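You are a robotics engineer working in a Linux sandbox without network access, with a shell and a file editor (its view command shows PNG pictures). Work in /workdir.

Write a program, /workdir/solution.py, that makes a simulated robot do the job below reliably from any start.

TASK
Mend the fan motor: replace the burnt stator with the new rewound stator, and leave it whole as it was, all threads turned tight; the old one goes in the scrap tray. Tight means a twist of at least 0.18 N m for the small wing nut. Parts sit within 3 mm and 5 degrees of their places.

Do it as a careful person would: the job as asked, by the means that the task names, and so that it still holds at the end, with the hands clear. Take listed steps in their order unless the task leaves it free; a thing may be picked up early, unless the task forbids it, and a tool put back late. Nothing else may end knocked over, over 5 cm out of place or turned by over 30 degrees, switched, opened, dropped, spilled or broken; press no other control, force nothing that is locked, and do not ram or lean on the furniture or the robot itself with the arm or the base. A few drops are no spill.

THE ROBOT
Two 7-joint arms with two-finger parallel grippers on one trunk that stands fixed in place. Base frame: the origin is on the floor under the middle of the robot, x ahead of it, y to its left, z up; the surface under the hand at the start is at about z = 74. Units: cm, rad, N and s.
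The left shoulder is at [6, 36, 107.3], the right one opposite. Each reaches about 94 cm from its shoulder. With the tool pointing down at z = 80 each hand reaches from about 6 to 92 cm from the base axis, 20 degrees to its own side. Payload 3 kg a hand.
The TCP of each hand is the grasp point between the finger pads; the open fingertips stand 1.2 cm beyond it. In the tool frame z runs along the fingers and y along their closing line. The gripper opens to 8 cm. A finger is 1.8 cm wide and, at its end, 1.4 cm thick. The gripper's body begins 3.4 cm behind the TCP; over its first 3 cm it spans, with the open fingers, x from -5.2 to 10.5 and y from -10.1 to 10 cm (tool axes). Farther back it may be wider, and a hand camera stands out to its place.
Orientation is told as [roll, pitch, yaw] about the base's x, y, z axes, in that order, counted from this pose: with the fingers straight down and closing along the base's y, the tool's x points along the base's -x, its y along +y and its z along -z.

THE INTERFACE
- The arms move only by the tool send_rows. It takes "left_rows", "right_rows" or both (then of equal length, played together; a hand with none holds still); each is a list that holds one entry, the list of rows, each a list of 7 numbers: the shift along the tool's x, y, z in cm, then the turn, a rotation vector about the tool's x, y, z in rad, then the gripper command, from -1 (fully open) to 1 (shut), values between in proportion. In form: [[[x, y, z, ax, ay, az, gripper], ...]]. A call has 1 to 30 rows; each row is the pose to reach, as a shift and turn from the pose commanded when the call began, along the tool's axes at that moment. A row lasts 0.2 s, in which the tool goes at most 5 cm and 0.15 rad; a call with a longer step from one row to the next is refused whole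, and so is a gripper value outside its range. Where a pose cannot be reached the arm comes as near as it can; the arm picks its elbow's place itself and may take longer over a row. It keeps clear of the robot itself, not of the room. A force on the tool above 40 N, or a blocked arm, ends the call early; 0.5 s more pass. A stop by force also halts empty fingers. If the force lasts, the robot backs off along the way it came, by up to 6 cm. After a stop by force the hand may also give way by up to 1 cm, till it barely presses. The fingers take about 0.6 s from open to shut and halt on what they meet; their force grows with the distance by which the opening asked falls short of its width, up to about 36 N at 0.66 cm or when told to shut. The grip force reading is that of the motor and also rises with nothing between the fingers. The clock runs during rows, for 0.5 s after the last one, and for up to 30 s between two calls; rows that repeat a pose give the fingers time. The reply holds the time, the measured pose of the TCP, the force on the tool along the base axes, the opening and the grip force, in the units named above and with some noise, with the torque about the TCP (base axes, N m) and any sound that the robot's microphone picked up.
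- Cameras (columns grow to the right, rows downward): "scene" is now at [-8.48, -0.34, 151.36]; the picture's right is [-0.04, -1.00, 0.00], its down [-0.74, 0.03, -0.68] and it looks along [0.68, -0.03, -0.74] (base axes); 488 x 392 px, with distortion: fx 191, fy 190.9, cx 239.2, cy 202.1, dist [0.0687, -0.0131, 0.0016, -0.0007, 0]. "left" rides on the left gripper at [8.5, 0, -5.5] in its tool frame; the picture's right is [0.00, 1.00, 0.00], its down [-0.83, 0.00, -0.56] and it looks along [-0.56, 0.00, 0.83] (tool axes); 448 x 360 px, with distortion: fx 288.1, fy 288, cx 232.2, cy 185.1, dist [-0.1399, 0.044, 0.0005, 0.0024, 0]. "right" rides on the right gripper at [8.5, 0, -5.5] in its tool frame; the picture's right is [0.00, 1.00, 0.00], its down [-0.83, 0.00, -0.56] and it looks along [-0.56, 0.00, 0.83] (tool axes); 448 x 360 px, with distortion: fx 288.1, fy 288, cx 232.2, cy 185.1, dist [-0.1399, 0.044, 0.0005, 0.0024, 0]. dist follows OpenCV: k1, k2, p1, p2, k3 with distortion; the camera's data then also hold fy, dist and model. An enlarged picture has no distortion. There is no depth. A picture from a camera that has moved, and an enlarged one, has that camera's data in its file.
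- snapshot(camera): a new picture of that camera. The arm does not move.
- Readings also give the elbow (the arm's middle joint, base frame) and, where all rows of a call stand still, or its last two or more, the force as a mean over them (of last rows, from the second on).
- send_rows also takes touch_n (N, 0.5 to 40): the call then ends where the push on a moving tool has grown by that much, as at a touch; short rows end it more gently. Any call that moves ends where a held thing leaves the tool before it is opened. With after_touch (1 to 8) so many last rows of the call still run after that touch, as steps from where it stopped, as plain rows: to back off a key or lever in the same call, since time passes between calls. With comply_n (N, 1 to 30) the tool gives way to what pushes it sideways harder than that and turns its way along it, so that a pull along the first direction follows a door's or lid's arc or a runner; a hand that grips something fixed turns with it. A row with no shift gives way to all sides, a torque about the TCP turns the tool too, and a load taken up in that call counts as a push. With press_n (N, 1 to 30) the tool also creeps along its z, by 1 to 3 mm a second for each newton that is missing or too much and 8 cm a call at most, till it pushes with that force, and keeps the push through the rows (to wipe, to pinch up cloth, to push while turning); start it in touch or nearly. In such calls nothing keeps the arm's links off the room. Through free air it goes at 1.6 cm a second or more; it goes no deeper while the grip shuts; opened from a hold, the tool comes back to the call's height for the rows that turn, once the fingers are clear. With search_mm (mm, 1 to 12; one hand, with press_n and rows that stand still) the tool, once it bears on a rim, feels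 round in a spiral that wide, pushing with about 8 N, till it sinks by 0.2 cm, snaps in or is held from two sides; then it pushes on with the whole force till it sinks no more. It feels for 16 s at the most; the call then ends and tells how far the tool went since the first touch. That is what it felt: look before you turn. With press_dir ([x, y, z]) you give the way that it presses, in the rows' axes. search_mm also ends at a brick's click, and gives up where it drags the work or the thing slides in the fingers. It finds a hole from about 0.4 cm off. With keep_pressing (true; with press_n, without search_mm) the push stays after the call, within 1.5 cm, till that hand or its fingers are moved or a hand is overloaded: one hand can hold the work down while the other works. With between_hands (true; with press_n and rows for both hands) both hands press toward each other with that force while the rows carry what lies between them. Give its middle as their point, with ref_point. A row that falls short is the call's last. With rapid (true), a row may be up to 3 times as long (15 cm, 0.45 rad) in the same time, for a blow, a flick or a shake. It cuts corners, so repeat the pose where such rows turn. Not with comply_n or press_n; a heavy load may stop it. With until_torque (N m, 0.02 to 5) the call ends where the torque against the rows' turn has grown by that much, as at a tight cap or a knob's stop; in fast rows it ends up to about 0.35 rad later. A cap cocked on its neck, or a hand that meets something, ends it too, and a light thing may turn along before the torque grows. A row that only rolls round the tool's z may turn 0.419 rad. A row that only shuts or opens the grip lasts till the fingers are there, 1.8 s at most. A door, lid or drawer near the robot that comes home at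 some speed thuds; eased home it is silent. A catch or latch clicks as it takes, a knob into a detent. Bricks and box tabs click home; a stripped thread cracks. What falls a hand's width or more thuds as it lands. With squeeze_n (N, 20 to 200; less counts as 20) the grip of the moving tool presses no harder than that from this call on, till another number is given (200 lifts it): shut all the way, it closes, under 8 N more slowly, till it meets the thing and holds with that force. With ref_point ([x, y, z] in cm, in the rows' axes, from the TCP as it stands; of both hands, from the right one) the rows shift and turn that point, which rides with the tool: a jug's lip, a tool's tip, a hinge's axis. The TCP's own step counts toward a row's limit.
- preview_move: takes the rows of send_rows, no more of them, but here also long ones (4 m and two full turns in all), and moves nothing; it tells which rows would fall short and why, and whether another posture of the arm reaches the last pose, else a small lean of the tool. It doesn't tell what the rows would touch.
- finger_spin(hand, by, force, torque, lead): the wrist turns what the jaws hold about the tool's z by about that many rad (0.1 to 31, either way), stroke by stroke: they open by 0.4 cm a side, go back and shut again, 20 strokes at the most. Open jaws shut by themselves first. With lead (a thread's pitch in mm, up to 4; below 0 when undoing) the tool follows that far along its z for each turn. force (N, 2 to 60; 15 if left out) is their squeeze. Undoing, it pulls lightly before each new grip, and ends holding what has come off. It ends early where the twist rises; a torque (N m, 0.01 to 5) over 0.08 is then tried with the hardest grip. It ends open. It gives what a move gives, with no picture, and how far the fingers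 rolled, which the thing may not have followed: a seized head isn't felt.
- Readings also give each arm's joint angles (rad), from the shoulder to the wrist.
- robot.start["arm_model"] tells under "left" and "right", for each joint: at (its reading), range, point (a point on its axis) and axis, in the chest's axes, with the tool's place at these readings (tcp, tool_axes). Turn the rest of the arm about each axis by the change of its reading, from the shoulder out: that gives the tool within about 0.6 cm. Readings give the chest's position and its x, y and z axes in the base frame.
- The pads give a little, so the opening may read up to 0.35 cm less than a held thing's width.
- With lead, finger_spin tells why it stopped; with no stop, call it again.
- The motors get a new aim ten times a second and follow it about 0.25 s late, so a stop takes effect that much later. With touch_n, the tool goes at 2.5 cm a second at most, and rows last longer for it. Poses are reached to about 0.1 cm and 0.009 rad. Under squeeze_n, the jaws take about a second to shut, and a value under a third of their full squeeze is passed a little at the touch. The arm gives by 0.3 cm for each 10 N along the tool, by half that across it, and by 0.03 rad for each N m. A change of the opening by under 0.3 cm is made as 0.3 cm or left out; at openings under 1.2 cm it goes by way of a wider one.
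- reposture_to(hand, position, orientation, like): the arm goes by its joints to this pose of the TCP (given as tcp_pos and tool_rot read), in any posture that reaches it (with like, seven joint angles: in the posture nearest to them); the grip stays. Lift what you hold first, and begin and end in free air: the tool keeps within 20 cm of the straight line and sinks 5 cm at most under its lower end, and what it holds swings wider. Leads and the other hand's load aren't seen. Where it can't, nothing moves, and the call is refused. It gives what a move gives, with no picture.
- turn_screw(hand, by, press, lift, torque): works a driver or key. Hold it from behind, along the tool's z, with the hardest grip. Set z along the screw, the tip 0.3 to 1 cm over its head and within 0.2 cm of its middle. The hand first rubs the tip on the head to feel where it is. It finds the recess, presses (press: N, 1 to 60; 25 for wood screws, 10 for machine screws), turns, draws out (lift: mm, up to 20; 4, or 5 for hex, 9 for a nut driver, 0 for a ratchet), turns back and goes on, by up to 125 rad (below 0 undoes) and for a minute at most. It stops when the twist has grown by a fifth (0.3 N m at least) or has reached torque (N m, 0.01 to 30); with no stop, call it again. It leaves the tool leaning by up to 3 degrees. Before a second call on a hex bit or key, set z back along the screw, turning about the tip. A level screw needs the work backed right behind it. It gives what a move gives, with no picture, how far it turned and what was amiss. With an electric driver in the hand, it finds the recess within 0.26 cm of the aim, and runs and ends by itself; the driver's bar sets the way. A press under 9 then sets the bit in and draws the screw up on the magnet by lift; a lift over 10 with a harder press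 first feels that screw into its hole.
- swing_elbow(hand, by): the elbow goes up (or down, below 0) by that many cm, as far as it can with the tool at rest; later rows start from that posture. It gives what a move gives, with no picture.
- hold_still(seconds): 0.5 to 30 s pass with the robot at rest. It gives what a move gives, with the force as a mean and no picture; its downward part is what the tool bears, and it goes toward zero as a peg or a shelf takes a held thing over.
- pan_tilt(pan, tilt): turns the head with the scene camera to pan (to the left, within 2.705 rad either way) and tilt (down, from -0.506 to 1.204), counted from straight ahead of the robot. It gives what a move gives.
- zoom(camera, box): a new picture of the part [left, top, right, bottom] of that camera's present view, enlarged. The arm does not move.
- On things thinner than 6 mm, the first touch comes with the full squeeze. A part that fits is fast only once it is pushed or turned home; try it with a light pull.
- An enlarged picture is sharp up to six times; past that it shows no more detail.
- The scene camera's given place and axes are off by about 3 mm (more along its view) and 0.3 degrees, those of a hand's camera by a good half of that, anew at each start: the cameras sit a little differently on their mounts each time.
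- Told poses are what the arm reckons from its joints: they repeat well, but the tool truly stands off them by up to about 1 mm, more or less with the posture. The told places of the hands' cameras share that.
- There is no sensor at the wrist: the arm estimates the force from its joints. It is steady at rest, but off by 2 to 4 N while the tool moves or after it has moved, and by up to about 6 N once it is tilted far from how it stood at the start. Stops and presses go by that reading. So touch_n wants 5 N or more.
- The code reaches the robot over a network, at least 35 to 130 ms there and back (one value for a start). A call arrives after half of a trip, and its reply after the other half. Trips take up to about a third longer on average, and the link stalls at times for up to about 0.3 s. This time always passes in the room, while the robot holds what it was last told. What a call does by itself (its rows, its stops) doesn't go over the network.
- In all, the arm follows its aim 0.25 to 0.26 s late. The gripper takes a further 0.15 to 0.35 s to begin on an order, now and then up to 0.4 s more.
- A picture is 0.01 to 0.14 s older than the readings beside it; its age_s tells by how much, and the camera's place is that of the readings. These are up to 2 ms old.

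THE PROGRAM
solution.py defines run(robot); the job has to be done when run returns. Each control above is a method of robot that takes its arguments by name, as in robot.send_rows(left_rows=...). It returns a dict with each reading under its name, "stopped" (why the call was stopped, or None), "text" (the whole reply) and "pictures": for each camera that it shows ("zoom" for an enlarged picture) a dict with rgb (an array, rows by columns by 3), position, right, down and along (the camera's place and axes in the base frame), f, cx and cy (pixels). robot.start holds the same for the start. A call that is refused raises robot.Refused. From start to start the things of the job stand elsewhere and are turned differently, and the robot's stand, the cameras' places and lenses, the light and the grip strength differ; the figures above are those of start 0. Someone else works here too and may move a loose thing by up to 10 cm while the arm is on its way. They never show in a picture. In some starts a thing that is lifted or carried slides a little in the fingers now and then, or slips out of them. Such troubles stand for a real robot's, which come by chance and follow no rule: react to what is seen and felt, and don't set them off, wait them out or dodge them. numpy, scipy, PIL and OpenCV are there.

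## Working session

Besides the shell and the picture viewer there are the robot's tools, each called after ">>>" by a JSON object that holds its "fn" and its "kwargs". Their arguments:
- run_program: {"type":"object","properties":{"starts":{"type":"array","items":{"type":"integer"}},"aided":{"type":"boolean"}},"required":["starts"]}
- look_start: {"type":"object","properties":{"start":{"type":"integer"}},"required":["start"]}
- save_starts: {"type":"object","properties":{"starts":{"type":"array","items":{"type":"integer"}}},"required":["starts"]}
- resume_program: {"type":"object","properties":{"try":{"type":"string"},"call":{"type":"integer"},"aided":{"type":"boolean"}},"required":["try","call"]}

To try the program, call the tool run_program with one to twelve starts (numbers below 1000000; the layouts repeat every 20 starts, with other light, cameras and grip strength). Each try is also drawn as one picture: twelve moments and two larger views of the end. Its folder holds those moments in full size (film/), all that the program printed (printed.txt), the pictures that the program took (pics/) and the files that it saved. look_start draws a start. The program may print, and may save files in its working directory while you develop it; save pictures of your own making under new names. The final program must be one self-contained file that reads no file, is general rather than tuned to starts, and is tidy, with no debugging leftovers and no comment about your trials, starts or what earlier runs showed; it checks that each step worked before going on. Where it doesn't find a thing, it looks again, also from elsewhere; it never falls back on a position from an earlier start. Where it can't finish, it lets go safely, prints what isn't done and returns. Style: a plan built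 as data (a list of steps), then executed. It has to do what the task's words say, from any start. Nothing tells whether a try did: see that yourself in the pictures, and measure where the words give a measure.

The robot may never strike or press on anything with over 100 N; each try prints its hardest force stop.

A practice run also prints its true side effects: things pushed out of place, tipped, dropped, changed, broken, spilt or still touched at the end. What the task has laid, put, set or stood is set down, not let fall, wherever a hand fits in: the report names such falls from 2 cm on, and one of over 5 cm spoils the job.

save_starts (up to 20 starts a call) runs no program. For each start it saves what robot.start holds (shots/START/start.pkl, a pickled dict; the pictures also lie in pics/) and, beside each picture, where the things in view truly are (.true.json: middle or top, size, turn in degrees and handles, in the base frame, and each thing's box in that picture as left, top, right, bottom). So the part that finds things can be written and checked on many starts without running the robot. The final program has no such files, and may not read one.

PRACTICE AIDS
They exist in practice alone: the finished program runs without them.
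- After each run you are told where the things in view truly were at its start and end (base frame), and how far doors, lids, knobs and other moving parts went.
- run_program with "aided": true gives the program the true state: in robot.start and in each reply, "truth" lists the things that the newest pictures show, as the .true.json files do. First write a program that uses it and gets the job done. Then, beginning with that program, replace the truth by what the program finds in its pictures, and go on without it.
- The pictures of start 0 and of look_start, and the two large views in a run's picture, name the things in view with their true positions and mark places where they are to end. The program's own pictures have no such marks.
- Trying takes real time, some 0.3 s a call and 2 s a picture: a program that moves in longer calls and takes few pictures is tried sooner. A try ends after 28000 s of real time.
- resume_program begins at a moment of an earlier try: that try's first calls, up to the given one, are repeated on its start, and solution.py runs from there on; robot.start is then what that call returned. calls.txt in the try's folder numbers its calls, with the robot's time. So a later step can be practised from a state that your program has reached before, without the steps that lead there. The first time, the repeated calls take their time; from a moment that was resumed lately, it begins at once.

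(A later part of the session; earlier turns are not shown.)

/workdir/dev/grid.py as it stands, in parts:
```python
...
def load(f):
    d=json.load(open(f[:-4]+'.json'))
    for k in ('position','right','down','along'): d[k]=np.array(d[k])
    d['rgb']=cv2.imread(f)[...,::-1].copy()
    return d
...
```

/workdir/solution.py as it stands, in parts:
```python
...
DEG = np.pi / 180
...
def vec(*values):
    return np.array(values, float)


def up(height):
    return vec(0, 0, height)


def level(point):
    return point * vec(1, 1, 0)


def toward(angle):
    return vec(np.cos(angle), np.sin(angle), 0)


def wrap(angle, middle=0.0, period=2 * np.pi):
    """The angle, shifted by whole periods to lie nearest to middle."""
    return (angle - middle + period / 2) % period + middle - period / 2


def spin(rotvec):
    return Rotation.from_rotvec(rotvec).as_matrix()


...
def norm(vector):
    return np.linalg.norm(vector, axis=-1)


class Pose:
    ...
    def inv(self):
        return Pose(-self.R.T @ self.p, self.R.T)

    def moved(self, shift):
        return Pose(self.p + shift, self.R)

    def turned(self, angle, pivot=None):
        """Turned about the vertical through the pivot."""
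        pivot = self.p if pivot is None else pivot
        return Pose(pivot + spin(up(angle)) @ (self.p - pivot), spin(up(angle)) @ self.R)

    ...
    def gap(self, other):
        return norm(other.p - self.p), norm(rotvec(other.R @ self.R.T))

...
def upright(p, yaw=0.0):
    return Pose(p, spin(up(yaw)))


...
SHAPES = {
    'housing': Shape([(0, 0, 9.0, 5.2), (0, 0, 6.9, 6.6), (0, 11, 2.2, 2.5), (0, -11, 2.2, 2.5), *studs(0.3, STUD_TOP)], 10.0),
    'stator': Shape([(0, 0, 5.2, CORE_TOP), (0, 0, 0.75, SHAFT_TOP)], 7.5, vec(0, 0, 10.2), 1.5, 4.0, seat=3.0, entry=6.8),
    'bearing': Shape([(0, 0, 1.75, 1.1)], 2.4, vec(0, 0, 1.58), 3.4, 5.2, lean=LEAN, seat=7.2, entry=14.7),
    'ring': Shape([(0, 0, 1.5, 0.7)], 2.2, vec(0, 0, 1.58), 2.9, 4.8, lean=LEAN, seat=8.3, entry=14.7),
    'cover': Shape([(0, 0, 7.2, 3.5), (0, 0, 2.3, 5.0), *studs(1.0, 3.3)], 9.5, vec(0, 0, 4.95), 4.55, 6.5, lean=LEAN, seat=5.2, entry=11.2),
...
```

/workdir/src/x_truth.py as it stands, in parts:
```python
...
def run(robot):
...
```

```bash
        if abs(height - NUT_FREE) > 0.2 and name in self.loose:
            raise Trouble(f'the {name} does not sit on its stud')
        if name in self.loose:
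            self.loose.discard(name)
            self.crank(arm, nut, middle, -2 * np.pi * (NUT_FREE - NUT_SEAT) / PITCH + 27 * DEG)
        self.tighten(arm, nut, middle)

    def start_nut(self, arm, nut, middle):
        place, yaw = self.place_of(nut), middle - 55 * DEG

        def on_stud(_):
            return [(0.0, upright(place.p + up(NUT_FREE - NUT_SEAT), yaw + turn * DEG)) for turn in (-90, 90)]

        for turn in (45, -55):
            self.travel(arm, hand_pose(place.p + up(6.2), middle + turn * DEG), nut.shape.opening)
            self.eyes.stud(arm, self, nut)
        for _ in range(4):
            ways = [(arm, hold) for hold in self.grips(nut)]
            _, hold, target = self.choose(nut, on_stud(nut), ways)
            if self.look_down_on(arm, nut, hold):
                break
        self.grasp(arm, nut, hold)
        self.lift(arm)
        seat = upright(self.place_of(nut).p + up(NUT_FREE - NUT_SEAT), target.yaw)
        height = self.housing.pose.p[2] + STUD_TOP + 0.5
        self.travel(arm, Pose(level(seat.p) + up(height + 0.7), seat.R) @ arm.hold)
        self.eyes.stud(arm, self, nut)
        self.line_up(arm, seat, height)
        nut.mounted = True
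        self.lower_onto(arm, seat, 0.1)
        self.release(arm)

    def twist(self, arm, readings=4):
        """The torque about the vertical, as a mean of several readings."""
        return np.mean([self.link.call('hold_still', seconds=0.5)[f'{arm.side}_ft_torque'][2] for _ in range(readings)])

    def tighten(self, arm, nut, middle):
        for _ in range(8):
            self.see_nut(arm, nut, middle + 55 * DEG)
            yaw = wrap(nut.pose.yaw, middle + 19 * DEG, 90 * DEG)
            if abs(wrap(nut.pose.yaw, middle, np.pi) - middle - 25 * DEG) < 39 * DEG:
                yaw = wrap(nut.pose.yaw, middle, np.pi)
            start = self.clamp_nut(arm, nut, yaw)
            rest, tight = self.twist(arm), False
            while not tight and wrap(arm.pose.yaw, middle) > middle - 58 * DEG:
                stroke = wrap(arm.pose.yaw, middle) - middle + 64 * DEG
                arm.go(arm.pose.turned(-min(stroke, 55 * DEG)), turn=2 * DEG, until_torque=0.25)
                tight = self.twist(arm) - rest > 0.3
            nut.pose = nut.pose.turned(arm.pose.yaw - start.yaw)
            arm.set_fingers(nut.shape.opening)
            arm.shift(up(2.5))
            if tight:
                if self.see_nut(arm, nut, middle + 25 * DEG) > NUT_SEAT + 0.2:
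                    raise Trouble(f'the {nut.name} binds above the cover')
                return
        raise Trouble(f'the {nut.name} does not come tight')

    def clear_hands(self):
        for arm in self.arms:
            self.rest(arm)

    def recover(self):
        """Gets the hands free and clear after a mishap, and finds what was dropped."""
        for arm in self.arms:
            thing = arm.load
            if thing and abs(arm.width - thing.shape.grip_width) < 0.45:
                thing.pose = arm.pose @ arm.hold.inv()
                self.lift(arm)
                self.lay_aside(arm)
            elif thing:
                thing.pose, arm.load = arm.pose @ arm.hold.inv(), None
                arm.set_fingers(thing.shape.opening)
                self.find(thing)
            elif arm.pose.gap(arm.home)[0] > 3:
                arm.set_fingers(min(arm.width + 1.5, 8))


PLAN = [
    (Job.survey,),
    (Job.take_off, 'capacitor'),
    (Job.unscrew, 'third nut'),
    (Job.unscrew, 'first nut'),
    (Job.unscrew, 'second nut'),
    (Job.take_off, 'cover'),
    (Job.take_off, 'thrust ring'),
    (Job.pull_off, 'bearing'),
    (Job.scrap, 'burnt stator'),
    (Job.fit, 'rewound stator'),
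    (Job.push_on, 'bearing'),
    (Job.fit, 'thrust ring'),
    (Job.fit, 'cover'),
    (Job.screw_on, 'second nut'),
    (Job.screw_on, 'first nut'),
    (Job.screw_on, 'third nut'),
    (Job.fit, 'capacitor'),
    (Job.clear_hands,),
]


def title(step):
    return ' '.join([step[0].__name__.replace('_', ' '), *step[1:]])


def attempt(job, step, tries=4):
    for _ in range(tries):
        try:
            step[0](job, *step[1:])
            return True
        except Trouble as trouble:
            print(f'{title(step)}: {trouble}')
        try:
            job.recover()
        except Trouble as trouble:
            print(f'{title(step)}, recovering: {trouble}')
    return False


def run(robot):
    job = Job(robot)
    for number, step in enumerate(PLAN):
        if not attempt(job, step):
            print('Not done: ' + '; '.join(title(step) for step in PLAN[number:]))
            return
        print(f'done: {title(step)}')
EOF
cat > x_truth.py <<'EOF'
# ---- development only: perception from the truth, recording pictures
import pickle
NAMES={'housing':'motor housing','capacitor':'clip-on capacitor','cover':'top cover','thrust ring':'thrust ring','bearing':'upper bearing','burnt stator':'burnt stator','rewound stator':'rewound stator','tray':'scrap tray','block':'stator rest block','leaflet':'motor leaflet'}
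LOOKS=[]; SEEN={}
def project(pic, P):
    P = np.atleast_2d(np.asarray(P, float)) - pic['position']
    x = P @ pic['right'] / (P @ pic['along']); y = P @ pic['down'] / (P @ pic['along'])
    if pic.get('dist') is not None:
        k1, k2, p1, p2, k3 = pic['dist']; r2 = x*x+y*y
        f = 1 + k1*r2 + k2*r2**2 + k3*r2**3
        x, y = x*f + 2*p1*x*y + p2*(r2+2*x*x), y*f + p1*(r2+2*y*y) + 2*p2*x*y
    return np.stack([pic['cx'] + pic['f']*x, pic['cy'] + pic.get('fy', pic['f'])*y], -1)
def true_pose(truth,thing):
    c=[t for t in truth if t['name']==NAMES.get(thing.name,'small wing nut')]
    if not c: return None,None
    t=min(c,key=lambda t:norm(vec(*t['centre'])-thing.pose.p))
    p=vec(*t['centre']); yaw=(t['yaw']+90)*DEG
    h={'housing':6.0,'stator':5.85,'bearing':.55,'ring':.35,'cover':2.5,'capacitor':2.6,'nut':.9,'tray':1.5,'block':1.3,'leaflet':13.3}[thing.kind]
    p[2]=(p[2]+np.mean(t['foot_top_z']))/2-h
    if thing.kind=='cover': p-=0.93*toward(yaw)
    if thing.kind=='capacitor': yaw-=np.pi/2; p-=1.72*toward(yaw)
    if thing.kind=='nut': yaw=wrap(yaw-np.pi/2,thing.pose.yaw,np.pi)
    if thing.kind=='leaflet': p-=9.65*toward(yaw)
    return upright(p,yaw),t
class Eyes:
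    def __init__(s,link,arms):
        s.link=link; s.mount={}; s.arms=arms
        for a in arms:
            pic=link.readings['pictures'][a.side]
            s.mount[a.side]=(a.pose.inv()@Pose(pic['position'],np.array([pic['right'],pic['down'],pic['along']]).T),pic)
    def zoom(s,a,P,rad,tag,thing=None,things=()):
        m,pic=s.mount[a.side]; M=a.pose@m
        cam=dict(pic,position=M.p,right=M.R[:,0],down=M.R[:,1],along=M.R[:,2])
        u,v=project(cam,P)[0]; H,W=pic['rgb'].shape[:2]
        h=np.clip(pic['f']*rad/norm(P-M.p),H/12,H/2); k=h*W/H
        u=np.clip(u,k,W-k); v=np.clip(v,h,H-h)
        rep=s.link.call('zoom',camera=a.side,box=[float(b) for b in (u-k,v-h,u+k,v+h)])
        LOOKS.append(dict(tag=tag,hand=a.side,pic=rep['pictures']['zoom'],p=a.pose.p,R=a.pose.R,width=a.width,truth=rep.get('truth'),clock=rep['clock'],name=thing and thing.name,things={t.name:(t.kind,t.pose.p,t.pose.R,t.mounted) for t in things}))
        for t in rep['truth']:
            if 'nut' in t['name']: continue
            o=SEEN.get(t['name']); SEEN[t['name']]=t
            if o and norm(vec(*o.get('centre',o.get('top')))-t.get('centre',t.get('top')))>0.6 and (not thing or NAMES.get(thing.name)!=t['name']): print('   MOVED',rep['clock'],t['name'],o.get('centre'),'->',t.get('centre'),t.get('tilt'))
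        return rep['truth']
    def calibrate(s,a):
        for y in (-4.9,4.9): s.zoom(a,a.pose@vec(0.9,y,-0.2),2.2,'finger')
    def on_bench(s,p,r): return p[0]-r>s.edge
    def measure(s,a,thing,things,held=False,spun=False,sliding=False):
        mid={'housing':6,'stator':5,'cover':3.5,'capacitor':2,'tray':1}.get(thing.kind,0.7)
        T=s.zoom(a,thing.pose@(up(mid)+(CAN/2.5 if thing.kind=='capacitor' else 0)),thing.shape.size,'held' if held else 'sliding' if sliding else 'look',thing,things)
        if thing.kind=='stator' and not held: s.zoom(a,thing.pose@up(SHAFT_TOP),1.6,'shaft',thing,things)
        pose,t=true_pose(T,thing)
        if pose is None: print('   unseen',thing.name); return None
        d=pose.p-thing.pose.p
        print(f"   see {s.link.readings['clock']} {a.side[0]} {'held ' if held else ''}{thing.name} {np.round(pose.p,2)} yaw {pose.yaw/DEG:.0f} tilt {t['tilt']} d={np.round(d,2)} w={a.width} F={a.force}")
        if t['tilt']>25 or norm(d)>3: return None
        return pose
    def stud(s,a,job,nut):
        T=s.zoom(a,job.place_of(nut).p+up(1.0),2.3,'stud',job.housing,job.things.values())
        pose,t=true_pose(T,job.housing)
        if pose: job.housing.pose=pose
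    def search(s,job,thing):
        for a in s.arms: job.rest(a)
        rep=s.link.call('snapshot',camera='scene'); LOOKS.append(dict(tag='search',pic=rep['pictures']['scene'],truth=rep['truth']))
        a=s.arms[int(thing.pose.p[1]<0)]
        job.travel(a,hand_pose(level(thing.pose.p)+up(97),a.sign*90*DEG,34*DEG),8)
        T=s.zoom(a,level(thing.pose.p)+up(74),30,'search',thing,job.things.values())
        others=[t.pose.p for t in job.things.values() if t is not thing and t.kind=='nut']
        T=[t for t in rep['truth']+T if 'nut' not in t['name'] or all(norm(o-t['centre'])>1.5 for o in others)]
        pose,t=true_pose(T,thing); print('   FOUND',t)
        if pose is None: return False
        s.zoom(a,vec(*t['centre']),thing.shape.size*1.3,'found',thing,job.things.values())
        if t['tilt']>25: raise SystemError('tipped')
        thing.pose=pose; thing.mounted=norm(level(pose.p-job.place_of(thing).p))<0.5 if thing.name in job.places else False
        return True
    def survey(s,job):
        T0=s.link.robot.start['truth']
        for a in s.arms: a.go(a.pose.moved(up(max(0,102-a.pose.p[2])))); job.rest(a)
        rep=s.link.call('snapshot',camera='scene'); LOOKS.append(dict(tag='scene',pic=rep['pictures']['scene'],truth=rep['truth']))
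        T=T0+rep['truth']
        for t in T: SEEN[t['name']]=t
        def add(name,kind,T,pose=None,mounted=False):
            th=Thing(name,kind,pose or Pose(),mounted)
            if pose is None: th.pose=true_pose(T,th)[0]
            if th.pose is not None: job.things[name]=th
        for n,k in (('housing','housing'),('tray','tray'),('block','block'),('leaflet','leaflet'),('rewound stator','stator')): add(n,k,T)
        H=job.housing.pose; s.edge=H.p[0]-23.5
        pic=rep['pictures']['scene']; uv=project(pic,[H.p+vec(x,y,0) for x in(-25,25) for y in (-45,45)])
        lo,hi=uv.min(0),uv.max(0); c=(lo+hi)/2; k=max((hi-lo)[0]/2,(hi-lo)[1]/2*488/392); box=[max(c[0]-k,0),max(c[1]-k*392/488,0),min(c[0]+k,488),min(c[1]+k*392/488,392)]
        rep=s.link.call('zoom',camera='scene',box=[float(b) for b in box]); LOOKS.append(dict(tag='scenezoom',pic=rep['pictures']['zoom'],truth=rep['truth']))
        add('cover','cover',T,H@upright(up(5.2)),True); add('capacitor','capacitor',T,H@upright(up(10.2),240*DEG),True)
        add('burnt stator','stator',T,H@upright(up(3)),True); add('bearing','bearing',T,H@upright(up(7.2)),True); add('thrust ring','ring',T,H@upright(up(8.3)),True)
        for n,a in zip(('first','second','third'),STUD_ANGLES): add(n+' nut','nut',T,H@upright(8*toward(a)+up(8.5),90*DEG),True)
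        a=s.arms[0]
        job.travel(a,hand_pose(H.p+vec(0,2,24),90*DEG,LEAN))
        s.zoom(a,H.p+up(8),11,'survey',job.housing,job.things.values())
        s.zoom(a,H.p+up(8),30,'survey',job.housing,job.things.values())
_send=Arm.send
def send(self,poses,**o):
    try: return _send(self,poses,**o)
    finally:
        r=self.link.readings
        if o or r['stopped']: print(f"      {r['clock']} {self.side[0]} {list(o.items())[:1]} p={self.pose.p} yaw={self.pose.yaw/DEG:.1f} F={self.force} Tz={self.read('ft_torque')[2]} w={self.width}",(r['stopped'] or '')[:110])
Arm.send=send
_twist=Job.twist
def twist(self,arm,readings=4):
    v=[round(self.link.call('hold_still',seconds=0.5)[f'{arm.side}_ft_torque'][2],2) for _ in range(readings)]
    print('      twist',v,f'yaw {arm.pose.yaw/DEG:.1f}'); return np.mean(v)
Job.twist=twist
_choose=Job.choose
def choose(self,thing,targets,ways=None):
    a,h,t=_choose(self,thing,targets,ways)
    print(f"   choose {thing.name} {a.side} yaw {(thing.pose@h).yaw/DEG:.0f} -> {np.round(t.p-level(self.housing.pose.p),1)} yaw {(t@h).yaw/DEG:.0f}")
    return a,h,t
Job.choose=choose
_run=run
def run(robot):
    try: _run(robot)
    except SystemError as e: print('ABORT',e)
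    finally: pickle.dump(dict(looks=LOOKS,start=robot.start),open('looks.pkl','wb'))
EOF
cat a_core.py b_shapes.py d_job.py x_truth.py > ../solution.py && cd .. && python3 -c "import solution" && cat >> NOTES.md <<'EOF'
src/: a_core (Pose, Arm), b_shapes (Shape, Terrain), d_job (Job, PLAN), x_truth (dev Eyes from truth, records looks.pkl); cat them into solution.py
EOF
```

```text
(no output)
```

>>> {"fn": "run_program", "kwargs": {"starts": [1,8,10], "aided": true}}

```text
start 1: the program crashed; ended at 0 s after 1 calls; force stops 0; side effects: none; picture: runs/022_start1/film.png
truly, at the start (base frame, cm): rewound stator middle [40.8, 31.5, 79.8], turned -179.0 degrees; top cover middle [49.5, 10.0, 81.7], turned -90.0 degrees; clip-on capacitor middle [47.6, 8.5, 86.8], turned -120.0 degrees; small wing nut middle [56.5, 10.0, 83.4], turned -90.0 degrees; small wing nut middle [44.5, 16.9, 83.4], turned -90.0 degrees; small wing nut middle [44.5, 3.1, 83.4], turned -90.0 degrees; burnt stator middle [48.5, 10.0, 82.8], turned -90.0 degrees; scrap top [53.5, -22.0, 74.4], turned -90.0 degrees; scrap tray middle [53.5, -22.0, 75.5], turned -90.0 degrees; motor housing middle [48.5, 10.0, 80.0], turned -90.0 degrees; stator rest block middle [53.5, 40.0, 75.3], turned -90.0 degrees; motor leaflet middle [79.1, 0.7, 87.3], turned -99.0 degrees
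truly, at the end (base frame, cm): rewound stator middle [40.8, 31.5, 79.8], turned -179.0 degrees; top cover middle [49.5, 10.0, 81.7], turned -90.0 degrees; clip-on capacitor middle [47.6, 8.5, 86.8], turned -120.0 degrees; small wing nut middle [56.5, 10.0, 83.4], turned -90.0 degrees; small wing nut middle [44.5, 16.9, 83.4], turned -90.0 degrees; small wing nut middle [44.5, 3.1, 83.4], turned -90.0 degrees; burnt stator middle [48.5, 10.0, 82.8], turned -90.0 degrees; scrap top [53.5, -22.0, 74.4], turned -90.0 degrees; scrap tray middle [53.5, -22.0, 75.5], turned -90.0 degrees; motor housing middle [48.5, 10.0, 80.0], turned -90.0 degrees; stator rest block middle [53.5, 40.0, 75.3], turned -90.0 degrees; motor leaflet middle [79.1, 0.7, 87.3], turned -99.0 degrees
Traceback (most recent call last):
  File "solution.py", line 1044, in run
    try: _run(robot)
         ~~~~^^^^^^^
  File "solution.py", line 924, in run
    if not attempt(job, step):
           ~~~~~~~^^^^^^^^^^^
  File "solution.py", line 910, in attempt
    step[0](job, *step[1:])
    ~~~~~~~^^^^^^^^^^^^^^^^
  File "solution.py", line 524, in survey
    self.eyes.calibrate(arm)
    ~~~~~~~~~~~~~~~~~~~^^^^^
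  File "solution.py", line 972, in calibrate
    for y in (-4.9,4.9): s.zoom(a,a.pose@vec(0.9,y,-0.2),2.2,'finger')
                         ~~~~~~^^^^^^^^^^^^^^^^^^^^^^^^^^^^^^^^^^^^^^^
  File "solution.py", line 965, in zoom
    LOOKS.append(dict(tag=tag,hand=a.side,pic=rep['pictures']['zoom'],p=a.pose.p,R=a.pose.R,width=a.width,truth=rep.get('truth'),clock=rep['clock'],name=thing and thing.name,things={t.name:(t.kind,t.pose.p,t.pose.R,t.mounted) for t in things}))
                                                                                                                                       ~~~^^^^^^^^^
KeyError: 'clock'

start 8: the program crashed; ended at 0 s after 1 calls; force stops 0; side effects: none; picture: runs/022_start8/film.png
truly, at the start (base frame, cm): rewound stator middle [47.3, 26.4, 79.8], turned 179.0 degrees; top cover middle [44.4, 10.0, 81.7], turned -90.0 degrees; clip-on capacitor middle [42.6, 8.5, 86.8], turned -120.0 degrees; small wing nut middle [51.5, 10.0, 83.4], turned -90.0 degrees; small wing nut middle [39.5, 16.9, 83.4], turned -90.0 degrees; small wing nut middle [39.5, 3.1, 83.4], turned -90.0 degrees; burnt stator middle [43.5, 10.0, 82.8], turned -90.0 degrees; scrap top [48.5, -22.0, 74.4], turned -90.0 degrees; stator rest block middle [48.5, 40.0, 75.3], turned -90.0 degrees; motor housing middle [43.5, 10.0, 80.0], turned -90.0 degrees; motor leaflet middle [68.4, 17.3, 87.3], turned -100.0 degrees; scrap tray middle [48.5, -22.0, 75.5], turned -90.0 degrees
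truly, at the end (base frame, cm): rewound stator middle [47.3, 26.4, 79.8], turned 179.0 degrees; top cover middle [44.4, 10.0, 81.7], turned -90.0 degrees; clip-on capacitor middle [42.6, 8.5, 86.8], turned -120.0 degrees; small wing nut middle [51.5, 10.0, 83.4], turned -90.0 degrees; small wing nut middle [39.5, 16.9, 83.4], turned -90.0 degrees; small wing nut middle [39.5, 3.1, 83.4], turned -90.0 degrees; burnt stator middle [43.5, 10.0, 82.8], turned -90.0 degrees; scrap top [48.5, -22.0, 74.4], turned -90.0 degrees; stator rest block middle [48.5, 40.0, 75.3], turned -90.0 degrees; motor housing middle [43.5, 10.0, 80.0], turned -90.0 degrees; motor leaflet middle [68.4, 17.3, 87.3], turned -100.0 degrees; scrap tray middle [48.5, -22.0, 75.5], turned -90.0 degrees
Traceback (most recent call last):
  File "solution.py", line 1044, in run
    try: _run(robot)
         ~~~~^^^^^^^
  File "solution.py", line 924, in run
    if not attempt(job, step):
           ~~~~~~~^^^^^^^^^^^
  File "solution.py", line 910, in attempt
    step[0](job, *step[1:])
    ~~~~~~~^^^^^^^^^^^^^^^^
  File "solution.py", line 524, in survey
    self.eyes.calibrate(arm)
    ~~~~~~~~~~~~~~~~~~~^^^^^
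  File "solution.py", line 972, in calibrate
    for y in (-4.9,4.9): s.zoom(a,a.pose@vec(0.9,y,-0.2),2.2,'finger')
                         ~~~~~~^^^^^^^^^^^^^^^^^^^^^^^^^^^^^^^^^^^^^^^
  File "solution.py", line 965, in zoom
    LOOKS.append(dict(tag=tag,hand=a.side,pic=rep['pictures']['zoom'],p=a.pose.p,R=a.pose.R,width=a.width,truth=rep.get('truth'),clock=rep['clock'],name=thing and thing.name,things={t.name:(t.kind,t.pose.p,t.pose.R,t.mounted) for t in things}))
                                                                                                                                       ~~~^^^^^^^^^
KeyError: 'clock'

start 10: the program crashed; ended at 0 s after 1 calls; force stops 0; side effects: none; picture: runs/022_start10/film.png
truly, at the start (base frame, cm): rewound stator middle [76.2, 29.0, 81.7], turned -108.0 degrees; top cover middle [64.5, 10.0, 81.7], turned -90.0 degrees; clip-on capacitor middle [62.6, 8.5, 86.8], turned -120.0 degrees; small wing nut middle [71.5, 10.0, 83.4], turned -90.0 degrees; small wing nut middle [59.5, 16.9, 83.4], turned -90.0 degrees; small wing nut middle [59.5, 3.1, 83.4], turned -90.0 degrees; burnt stator middle [63.5, 10.0, 82.8], turned -90.0 degrees; scrap top [68.5, -22.0, 74.4], turned -90.0 degrees; scrap tray middle [68.5, -22.0, 75.5], turned -90.0 degrees; stator rest block middle [76.2, 29.0, 75.3], turned -108.0 degrees; motor housing middle [63.5, 10.0, 80.0], turned -90.0 degrees
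truly, at the end (base frame, cm): rewound stator middle [76.2, 29.0, 81.7], turned -108.0 degrees; top cover middle [64.5, 10.0, 81.7], turned -90.0 degrees; clip-on capacitor middle [62.6, 8.5, 86.8], turned -120.0 degrees; small wing nut middle [71.5, 10.0, 83.4], turned -90.0 degrees; small wing nut middle [59.5, 16.9, 83.4], turned -90.0 degrees; small wing nut middle [59.5, 3.1, 83.4], turned -90.0 degrees; burnt stator middle [63.5, 10.0, 82.8], turned -90.0 degrees; scrap top [68.5, -22.0, 74.4], turned -90.0 degrees; scrap tray middle [68.5, -22.0, 75.5], turned -90.0 degrees; stator rest block middle [76.2, 29.0, 75.3], turned -108.0 degrees; motor housing middle [63.5, 10.0, 80.0], turned -90.0 degrees
Traceback (most recent call last):
  File "solution.py", line 1044, in run
    try: _run(robot)
         ~~~~^^^^^^^
  File "solution.py", line 924, in run
    if not attempt(job, step):
           ~~~~~~~^^^^^^^^^^^
  File "solution.py", line 910, in attempt
    step[0](job, *step[1:])
    ~~~~~~~^^^^^^^^^^^^^^^^
  File "solution.py", line 524, in survey
    self.eyes.calibrate(arm)
    ~~~~~~~~~~~~~~~~~~~^^^^^
  File "solution.py", line 972, in calibrate
    for y in (-4.9,4.9): s.zoom(a,a.pose@vec(0.9,y,-0.2),2.2,'finger')
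                         ~~~~~~^^^^^^^^^^^^^^^^^^^^^^^^^^^^^^^^^^^^^^^
  File "solution.py", line 965, in zoom
    LOOKS.append(dict(tag=tag,hand=a.side,pic=rep['pictures']['zoom'],p=a.pose.p,R=a.pose.R,width=a.width,truth=rep.get('truth'),clock=rep['clock'],name=thing and thing.name,things={t.name:(t.kind,t.pose.p,t.pose.R,t.mounted) for t in things}))
                                                                                                                                       ~~~^^^^^^^^^
KeyError: 'clock'
```

```bash
cd /workdir && sed -i "s/clock=rep\['clock'\]/clock=s.link.readings['clock']/; s/print('   MOVED',rep\['clock'\]/print('   MOVED',s.link.readings['clock']/" src/x_truth.py && cat >> src/x_truth.py <<'EOF'
import builtins
_LOG=open('log.txt','w')
def print(*a):
    builtins.print(*a,file=_LOG,flush=True)
    if str(a[0]).startswith(('Not done','ABORT')): builtins.print(str(a)[:100])
EOF
cat > dev/fake.py <<'EOF'
"""kinematic stand-in for the robot, to shake out logic errors offline"""
import sys,pickle,numpy as np,json,glob,os
sys.path.insert(0,'/workdir')
from scipy.spatial.transform import Rotation as Rot
import solution as S
from solution import Pose,vec,up,level,norm,DEG,toward,upright,wrap
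H={'housing':6.0,'stator':5.85,'bearing':.55,'ring':.35,'cover':2.5,'capacitor':2.6,'nut':.9,'tray':1.5,'block':1.3,'leaflet':13.3}
class Fake:
    class Refused(Exception): pass
    def __init__(s,n):
        s.start=pickle.load(open(f'/workdir/shots/{n}/start.pkl','rb')); s.t=0
        T={}
        for f in glob.glob(f'/workdir/shots/{n}/pics/*.true.json'):
            d=json.load(open(f))
            for t in (d if isinstance(d,list) else d.get('things',d.get('truth'))): T[t['name']]=t
        C=vec(*T['motor housing']['centre'][:2],74); s.C=C; s.o=[]
        def add(n,k,p): s.o.append(dict(name=n,kind=k,pose=p))
        add('motor housing','housing',upright(C)); add('burnt stator','stator',upright(C+up(3))); add('upper bearing','bearing',upright(C+up(7.2))); add('thrust ring','ring',upright(C+up(8.3))); add('top cover','cover',upright(C+up(5.2))); add('clip-on capacitor','capacitor',upright(C+up(10.2),240*DEG))
        for a in S.STUD_ANGLES: add('small wing nut','nut',upright(C+8*toward(a)+up(8.5),90*DEG))
        for n,k in (('rewound stator','stator'),('stator rest block','block'),('scrap tray','tray')):
            t=T[n]; add(n,k,upright(vec(*t['centre'][:2],t['foot_top_z'][0]),(t['yaw']+90)*DEG))
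        t=T.get('motor leaflet',dict(centre=C+vec(26,0,0),yaw=-90)); y=(t['yaw']+90)*DEG; add('motor leaflet','leaflet',upright(vec(*t['centre'][:2],74)-9.65*toward(y),y))
        s.a={h:dict(pose=Pose(s.start[h+'_tcp_pos'],Rot.from_euler('xyz',s.start[h+'_tool_rot']).as_matrix()@S.FINGERS_DOWN),w=8.0,held=None,tq=0) for h in('left','right')}
        s.start['truth']=s.truth(); s.calls=0
    def truth(s):
        out=[]
        for o in s.o:
            P=o['pose']; c=P.p+up(H[o['kind']]); y=P.yaw
            if o['kind']=='cover': c=c+0.93*toward(y)
            if o['kind']=='capacitor': c=c+1.72*toward(y); y+=np.pi/2
            if o['kind']=='nut': y+=np.pi/2
            if o['kind']=='leaflet': c=c+9.65*toward(y)
            out.append(dict(name=o['name'],centre=list(c),yaw=y/DEG-90,tilt=round(P.tilt/DEG),foot_top_z=[c[2]-1,c[2]+1]))
        return out
    def reply(s,stop=None):
        r=dict(clock=round(s.t,1),stopped=stop,text='')
        for h,a in s.a.items():
            r.update({h+'_tcp_pos':list(a['pose'].p),h+'_tool_rot':list(Rot.from_matrix(a['pose'].R@S.FINGERS_DOWN).as_euler('xyz')),h+'_grip_width':a['w'],h+'_wrist_force':[0,0,0],h+'_ft_torque':[0,0,a['tq']]})
        return r
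    def hold_still(s,seconds): s.t+=seconds; return s.reply()
    def preview_move(s,**k): return dict(text='every row is in reach')
    def zoom(s,camera,box): return dict(pictures=dict(zoom=None),truth=s.truth())
    def snapshot(s,camera): return dict(pictures=s.start['pictures'],truth=s.truth())
    def floor(s,o):
        P=o['pose']; r=norm(level(P.p-s.C))
        if r<1: return 74+S.SHAPES[o['kind']].seat
        if abs(r-8)<0.5 and o['kind']=='nut': return 83.1
        return 74
    def send_rows(s,left_rows=None,right_rows=None,**k):
        h='left' if left_rows else 'right'; rows=(left_rows or right_rows)[0]; a=s.a[h]; P0=a['pose']; last=Pose(); s.calls+=1; s.t+=0.5
        assert 1<=len(rows)<=30
        for r in rows:
            q=Pose(r[:3],S.spin(r[3:6])); far,bent=last.gap(q); last=q; s.t+=0.2
            if far>5 or bent>0.15: raise s.Refused(f'step {far} {bent}')
            old=a['pose']; P=a['pose']=P0@q; want=4*(1-r[6])
            if a['held'] and want>a['w']: a['held']=None; a['tq']=0
            if not a['held']:
                if want<a['w'] and want==0:
                    for o in s.o:
                        sh=S.SHAPES[o['kind']]
                        if sh.grip is not None and norm(o['pose']@sh.grip-P.p)<(0.95 if o['kind']=='bearing' else 0.5) and (o['kind']!='bearing' or norm(s.o[3]['pose'].p-o['pose'].p)>2) and a['w']>sh.grip_width: a['held']=(o,P.inv()@o['pose']); want=sh.grip_width
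                a['w']=want
            if a['held']:
                o,g=a['held']; new=P@g
                if o['kind']=='nut' and abs(norm(level(new.p-s.C))-8)<.3 and new.p[2]<82.7 and new.p[2]>82:
                    d=wrap(new.yaw-o['pose'].yaw); new=Pose(o['pose'].p+up(d/2/np.pi*0.1),new.R); a['tq']=max(0,(82.5-new.p[2])*40)
                    o['pose']=new
                    if 'until_torque' in k and a['tq']>k['until_torque'] : return s.reply('twist')
                    continue
                o['pose']=new; f=s.floor(o)
                if new.p[2]<f-1e-3 and 'touch_n' in k:
                    o['pose']=new.moved(up(f-new.p[2])); a['pose']=P.moved(up(f-new.p[2])); return s.reply('changed by as much as was asked')
            elif a['w']==0:
                for o in s.o:
                    d=P.p-o['pose'].p; d0=old.p-o['pose'].p
                    if o['kind']=='nut' and norm(d[:2])<3.2 and d[2]<2.6 and d0[2]<2.6:
                        ph=np.arctan2(d[1],d[0]); dp=wrap(ph-np.arctan2(d0[1],d0[0]))
                        if abs(dp)<1e-4: continue
                        lead=wrap(o['pose'].yaw-ph,np.sign(dp)*np.pi/2-dp,np.pi); push=np.sign(dp)*60*DEG-lead
                        if push*dp>0: o['pose']=o['pose'].turned(push); o['pose'].p[2]=min(83.1,o['pose'].p[2]+push/2/np.pi*0.1)
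            elif a['w']==2.0 and 'touch_n' in k and P.p[2]<81.2+2.58:
                a['pose']=P.moved(up(81.2+2.58-P.p[2])); s.o[2]['pose'].p[2]=81.2; return s.reply('as was asked')
        return s.reply()
if __name__=='__main__':
    for n in sys.argv[1:]:
        f=Fake(int(n)); S.print('START',n); S.run(f); print(n,'time',round(f.t),'calls',f.calls)
EOF
cat src/{a_core,b_shapes,d_job,x_truth}.py > solution.py && mkdir -p /tmp/fk && cd /tmp/fk && time python3 /workdir/dev/fake.py 1 2>&1 | tail; grep -v "^   see\|^      " log.txt | cut -c1-170 | head -70
```

```text
('Not done: pull off bearing; scrap burnt stator; fit rewound stator; push on bearing; fit thrust ri
1 time 239 calls 135
START 1
done: survey
   choose capacitor left yaw -120 -> [-13. -10.  74.] yaw -90
   choose capacitor left yaw -120 -> [-13. -10.  74.] yaw -90
done: take off capacitor
   choose third nut right yaw 70 -> [-13. -20.  74.] yaw 70
done: unscrew third nut
   choose first nut left yaw 10 -> [-15.    7.5  74. ] yaw 10
done: unscrew first nut
   choose second nut left yaw -50 -> [-17.  15.  74.] yaw -20
done: unscrew second nut
   choose cover left yaw 90 -> [-13.  35.  74.] yaw 90
   choose cover left yaw 90 -> [-13.  35.  74.] yaw 90
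done: take off cover
   choose thrust ring left yaw 90 -> [-17.   0.  74.] yaw 120
   choose thrust ring left yaw 90 -> [-15.  -32.5  74. ] yaw 90
done: take off thrust ring
pull off bearing: there is no room for both hands at the bearing
pull off bearing: there is no room for both hands at the bearing
pull off bearing: there is no room for both hands at the bearing
pull off bearing: there is no room for both hands at the bearing
Not done: pull off bearing; scrap burnt stator; fit rewound stator; push on bearing; fit thrust ring; fit cover; screw on second nut; screw on first nut; screw on third n
real	0m1.850s
user	0m1.850s
sys	0m0.070s
```

```bash
cd /workdir; wc -l src/*.py dev/*.py; cat src/a_core.py
```

```text
  236 src/a_core.py
   63 src/b_shapes.py
  628 src/d_job.py
  124 src/x_truth.py
  301 dev/aided1.py
  117 dev/base.py
   86 dev/fake.py
   18 dev/grid.py
   15 dev/mont.py
 1588 total
"""Mend the fan motor: strip it, swap the burnt stator for the rewound one, and build it up again.

Lengths are in cm and angles in rad. Poses are in the robot's base frame unless said otherwise.
"""
import cv2
import numpy as np
from scipy.spatial.transform import Rotation

DEG = np.pi / 180
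FINGERS_DOWN = np.diag([-1.0, 1.0, -1.0])


class Trouble(Exception):
    """A step did not work out and may be tried again."""


# ---------------------------------------------------------------- geometry

def vec(*values):
    return np.array(values, float)


def up(height):
    return vec(0, 0, height)


def level(point):
    return point * vec(1, 1, 0)


def toward(angle):
    return vec(np.cos(angle), np.sin(angle), 0)


def wrap(angle, middle=0.0, period=2 * np.pi):
    """The angle, shifted by whole periods to lie nearest to middle."""
    return (angle - middle + period / 2) % period + middle - period / 2


def spin(rotvec):
    return Rotation.from_rotvec(rotvec).as_matrix()


def rotvec(matrix):
    return Rotation.from_matrix(matrix).as_rotvec()


def norm(vector):
    return np.linalg.norm(vector, axis=-1)


class Pose:
    def __init__(self, p=(0, 0, 0), R=np.eye(3)):
        self.p, self.R = vec(*p), R

    def __matmul__(self, other):
        if isinstance(other, Pose):
            return Pose(self @ other.p, self.R @ other.R)
        return other @ self.R.T + self.p

    def inv(self):
        return Pose(-self.R.T @ self.p, self.R.T)

    def moved(self, shift):
        return Pose(self.p + shift, self.R)

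    def turned(self, angle, pivot=None):
        """Turned about the vertical through the pivot."""
        pivot = self.p if pivot is None else pivot
        return Pose(pivot + spin(up(angle)) @ (self.p - pivot), spin(up(angle)) @ self.R)

    def blend(self, other, share):
        return Pose(self.p + share * (other.p - self.p), spin(share * rotvec(other.R @ self.R.T)) @ self.R)

    def gap(self, other):
        return norm(other.p - self.p), norm(rotvec(other.R @ self.R.T))

    @property
    def yaw(self):
        return np.arctan2(-self.R[0, 1], self.R[1, 1])

    @property
    def tilt(self):
        return np.arccos(np.clip(self.R[2, 2], -1, 1))


def upright(p, yaw=0.0):
    return Pose(p, spin(up(yaw)))


def hand_pose(p, yaw=0.0, lean=0.0):
    """A tool pose with a level closing line. A lean above 0 brings the camera over the fingertips."""
    return Pose(p, spin(up(yaw)) @ FINGERS_DOWN @ spin((0, lean, 0)))


def box_points(low, high, spacing=0.5):
    """Points on the faces of a box."""
    axes = [np.linspace(a, b, int(abs(b - a) / spacing) + 2) for a, b in zip(low, high)]
    points = np.stack(np.meshgrid(*axes), -1).reshape(-1, 3)
    return points[(np.isclose(points, low) | np.isclose(points, high)).any(1)]


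# ---------------------------------------------------------------- the arms

HAND_BODY = np.vstack([
    box_points((-1.9, -10.1, -5.0), (1.9, 10.1, -3.4)),
    box_points((-2.4, -10.3, -7.5), (2.4, 10.3, -5.0)),
    box_points((-3.2, -10.4, -12.0), (3.2, 10.4, -7.5), 1.0),
    box_points((-5.2, -1.8, -8.2), (-2.0, 1.8, -4.5)),
    box_points((7.2, -1.8, -8.2), (10.5, 1.8, -4.8)),
    box_points((2.0, -1.0, -9.5), (7.2, 1.0, -6.5)),
    box_points((-4.4, -4.4, -24.0), (4.4, 4.4, -10.7), 1.0)])
FINGER = np.vstack([box_points((-0.9, 0, -0.6), (0.9, 1.4, 0.3)), box_points((-1.0, 0.3, -3.4), (1.0, 2.4, -1.2))])


def hand_points(opening):
    """The hand's surface in the tool frame, without the very tips, which are meant to come close."""
    finger = FINGER + (0, opening / 2, 0)
    return np.vstack([HAND_BODY, finger, finger * (1, -1, 1)])


class Link:
    """The robot, with its newest readings."""

    def __init__(self, robot):
        self.robot, self.readings = robot, robot.start

    def call(self, name, **arguments):
        try:
            reply = getattr(self.robot, name)(**arguments)
        except self.robot.Refused as refusal:
            raise Trouble(f'{name} was refused: {refusal}')
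        if 'left_tcp_pos' in reply:
            self.readings = reply
        return reply


class Arm:
    def __init__(self, link, side):
        self.link, self.side = link, side
        self.sign = 1 if side == 'left' else -1
        self.shoulder = vec(6, 36 * self.sign, 107.3)
        self.home = hand_pose((40, 40 * self.sign, 104))
        self.opening = 8.0
        self.load = None
        self.hold = None

    def read(self, name):
        return self.link.readings[f'{self.side}_{name}']

    @property
    def pose(self):
        return Pose(self.read('tcp_pos'), Rotation.from_euler('xyz', self.read('tool_rot')).as_matrix() @ FINGERS_DOWN)

    @property
    def width(self):
        return self.read('grip_width')

    @property
    def force(self):
        return vec(*self.read('wrist_force'))

    def yaw_of(self, pose):
        """The pose's yaw, counted the way round that the wrist can go."""
        return wrap(pose.yaw, -50 * DEG * self.sign)

    def route(self, start, goal, spacing=1.0, turn=5 * DEG):
        """Poses on the straight line from start to goal that keep the wrist within its range."""
        yaws = self.yaw_of(start), self.yaw_of(goal)
        first, last = start.turned(-yaws[0]), goal.turned(-yaws[1])
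        far, bent = first.gap(last)
        count = int(max(far / spacing, (bent + abs(yaws[1] - yaws[0])) / turn)) + 1
        return [first.blend(last, s).turned(yaws[0] + s * (yaws[1] - yaws[0])) for s in np.linspace(0, 1, count + 1)]

    def rows(self, poses):
        here = self.pose.inv()
        command = float(np.clip(1 - self.opening / 4, -1, 1))
        steps = [here @ pose for pose in poses]
        return {f'{self.side}_rows': [[[*map(float, step.p), *map(float, rotvec(step.R)), command] for step in steps]]}

    def reaches(self, goals):
        """Whether the arm can go through these poses, one after the other."""
        poses = [self.pose]
        for goal in goals:
            poses += self.route(poses[-1], goal, 40, 70 * DEG)[1:]
        return 'every row is in reach' in self.link.call('preview_move', **self.rows(poses[1:31]))['text']

    def send(self, poses, **options):
        """One call of send_rows. Tells whether it ended at the touch or twist that was asked for."""
        stop = self.link.call('send_rows', **self.rows(poses), **options)['stopped']
        if self.load and abs(self.width - self.load.shape.grip_width) > 0.45:
            raise Trouble(f'the {self.load.name} left the fingers')
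        if stop and not ('as was asked' in stop or 'search_mm' in options or 'until_torque' in options):
            raise Trouble(f'the {self.side} arm stopped: {stop[:100]}')
        return bool(stop)

    def follow(self, poses, step=4.0, turn=0.13, **options):
        """Goes through the poses, in rows no longer than step. Tells whether a touch ended it."""
        rows, last = [], self.pose
        for pose in poses:
            far, bent = last.gap(pose)
            count = int(max(far / step, bent / turn)) + 1
            rows += [last.blend(pose, (k + 1) / count) for k in range(count)]
            last = pose
        for first in range(0, len(rows), 30):
            if self.send(rows[first:first + 30], **options):
                return True
            far, bent = self.pose.gap(rows[first:first + 30][-1])
            if far > 1.2 or bent > 4 * DEG:
                raise Trouble(f'the {self.side} arm fell short by {far:.1f} cm and {bent / DEG:.0f} degrees')
        return False

    def go(self, pose, step=4.0, **options):
        return self.follow([pose], step, **options)

    def shift(self, by, step=2.0, **options):
        return self.go(self.pose.moved(by), step, **options)

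    def settle(self, pose, within=0.04):
        """Works off what friction in the joints has left of a move."""
        for _ in range(4):
            far, bent = self.pose.gap(pose)
            if far < within and bent < 0.3 * DEG:
                return
            self.go(pose, 1.0)

    def set_fingers(self, opening):
        self.opening = opening
        self.send([self.pose])

    def press(self, newtons, rows=6, **options):
        """Pushes straight down with that force."""
        down = [float(x) for x in self.pose.R.T @ up(-1)]
        self.send([self.pose] * rows, press_n=newtons, press_dir=down, **options)
```

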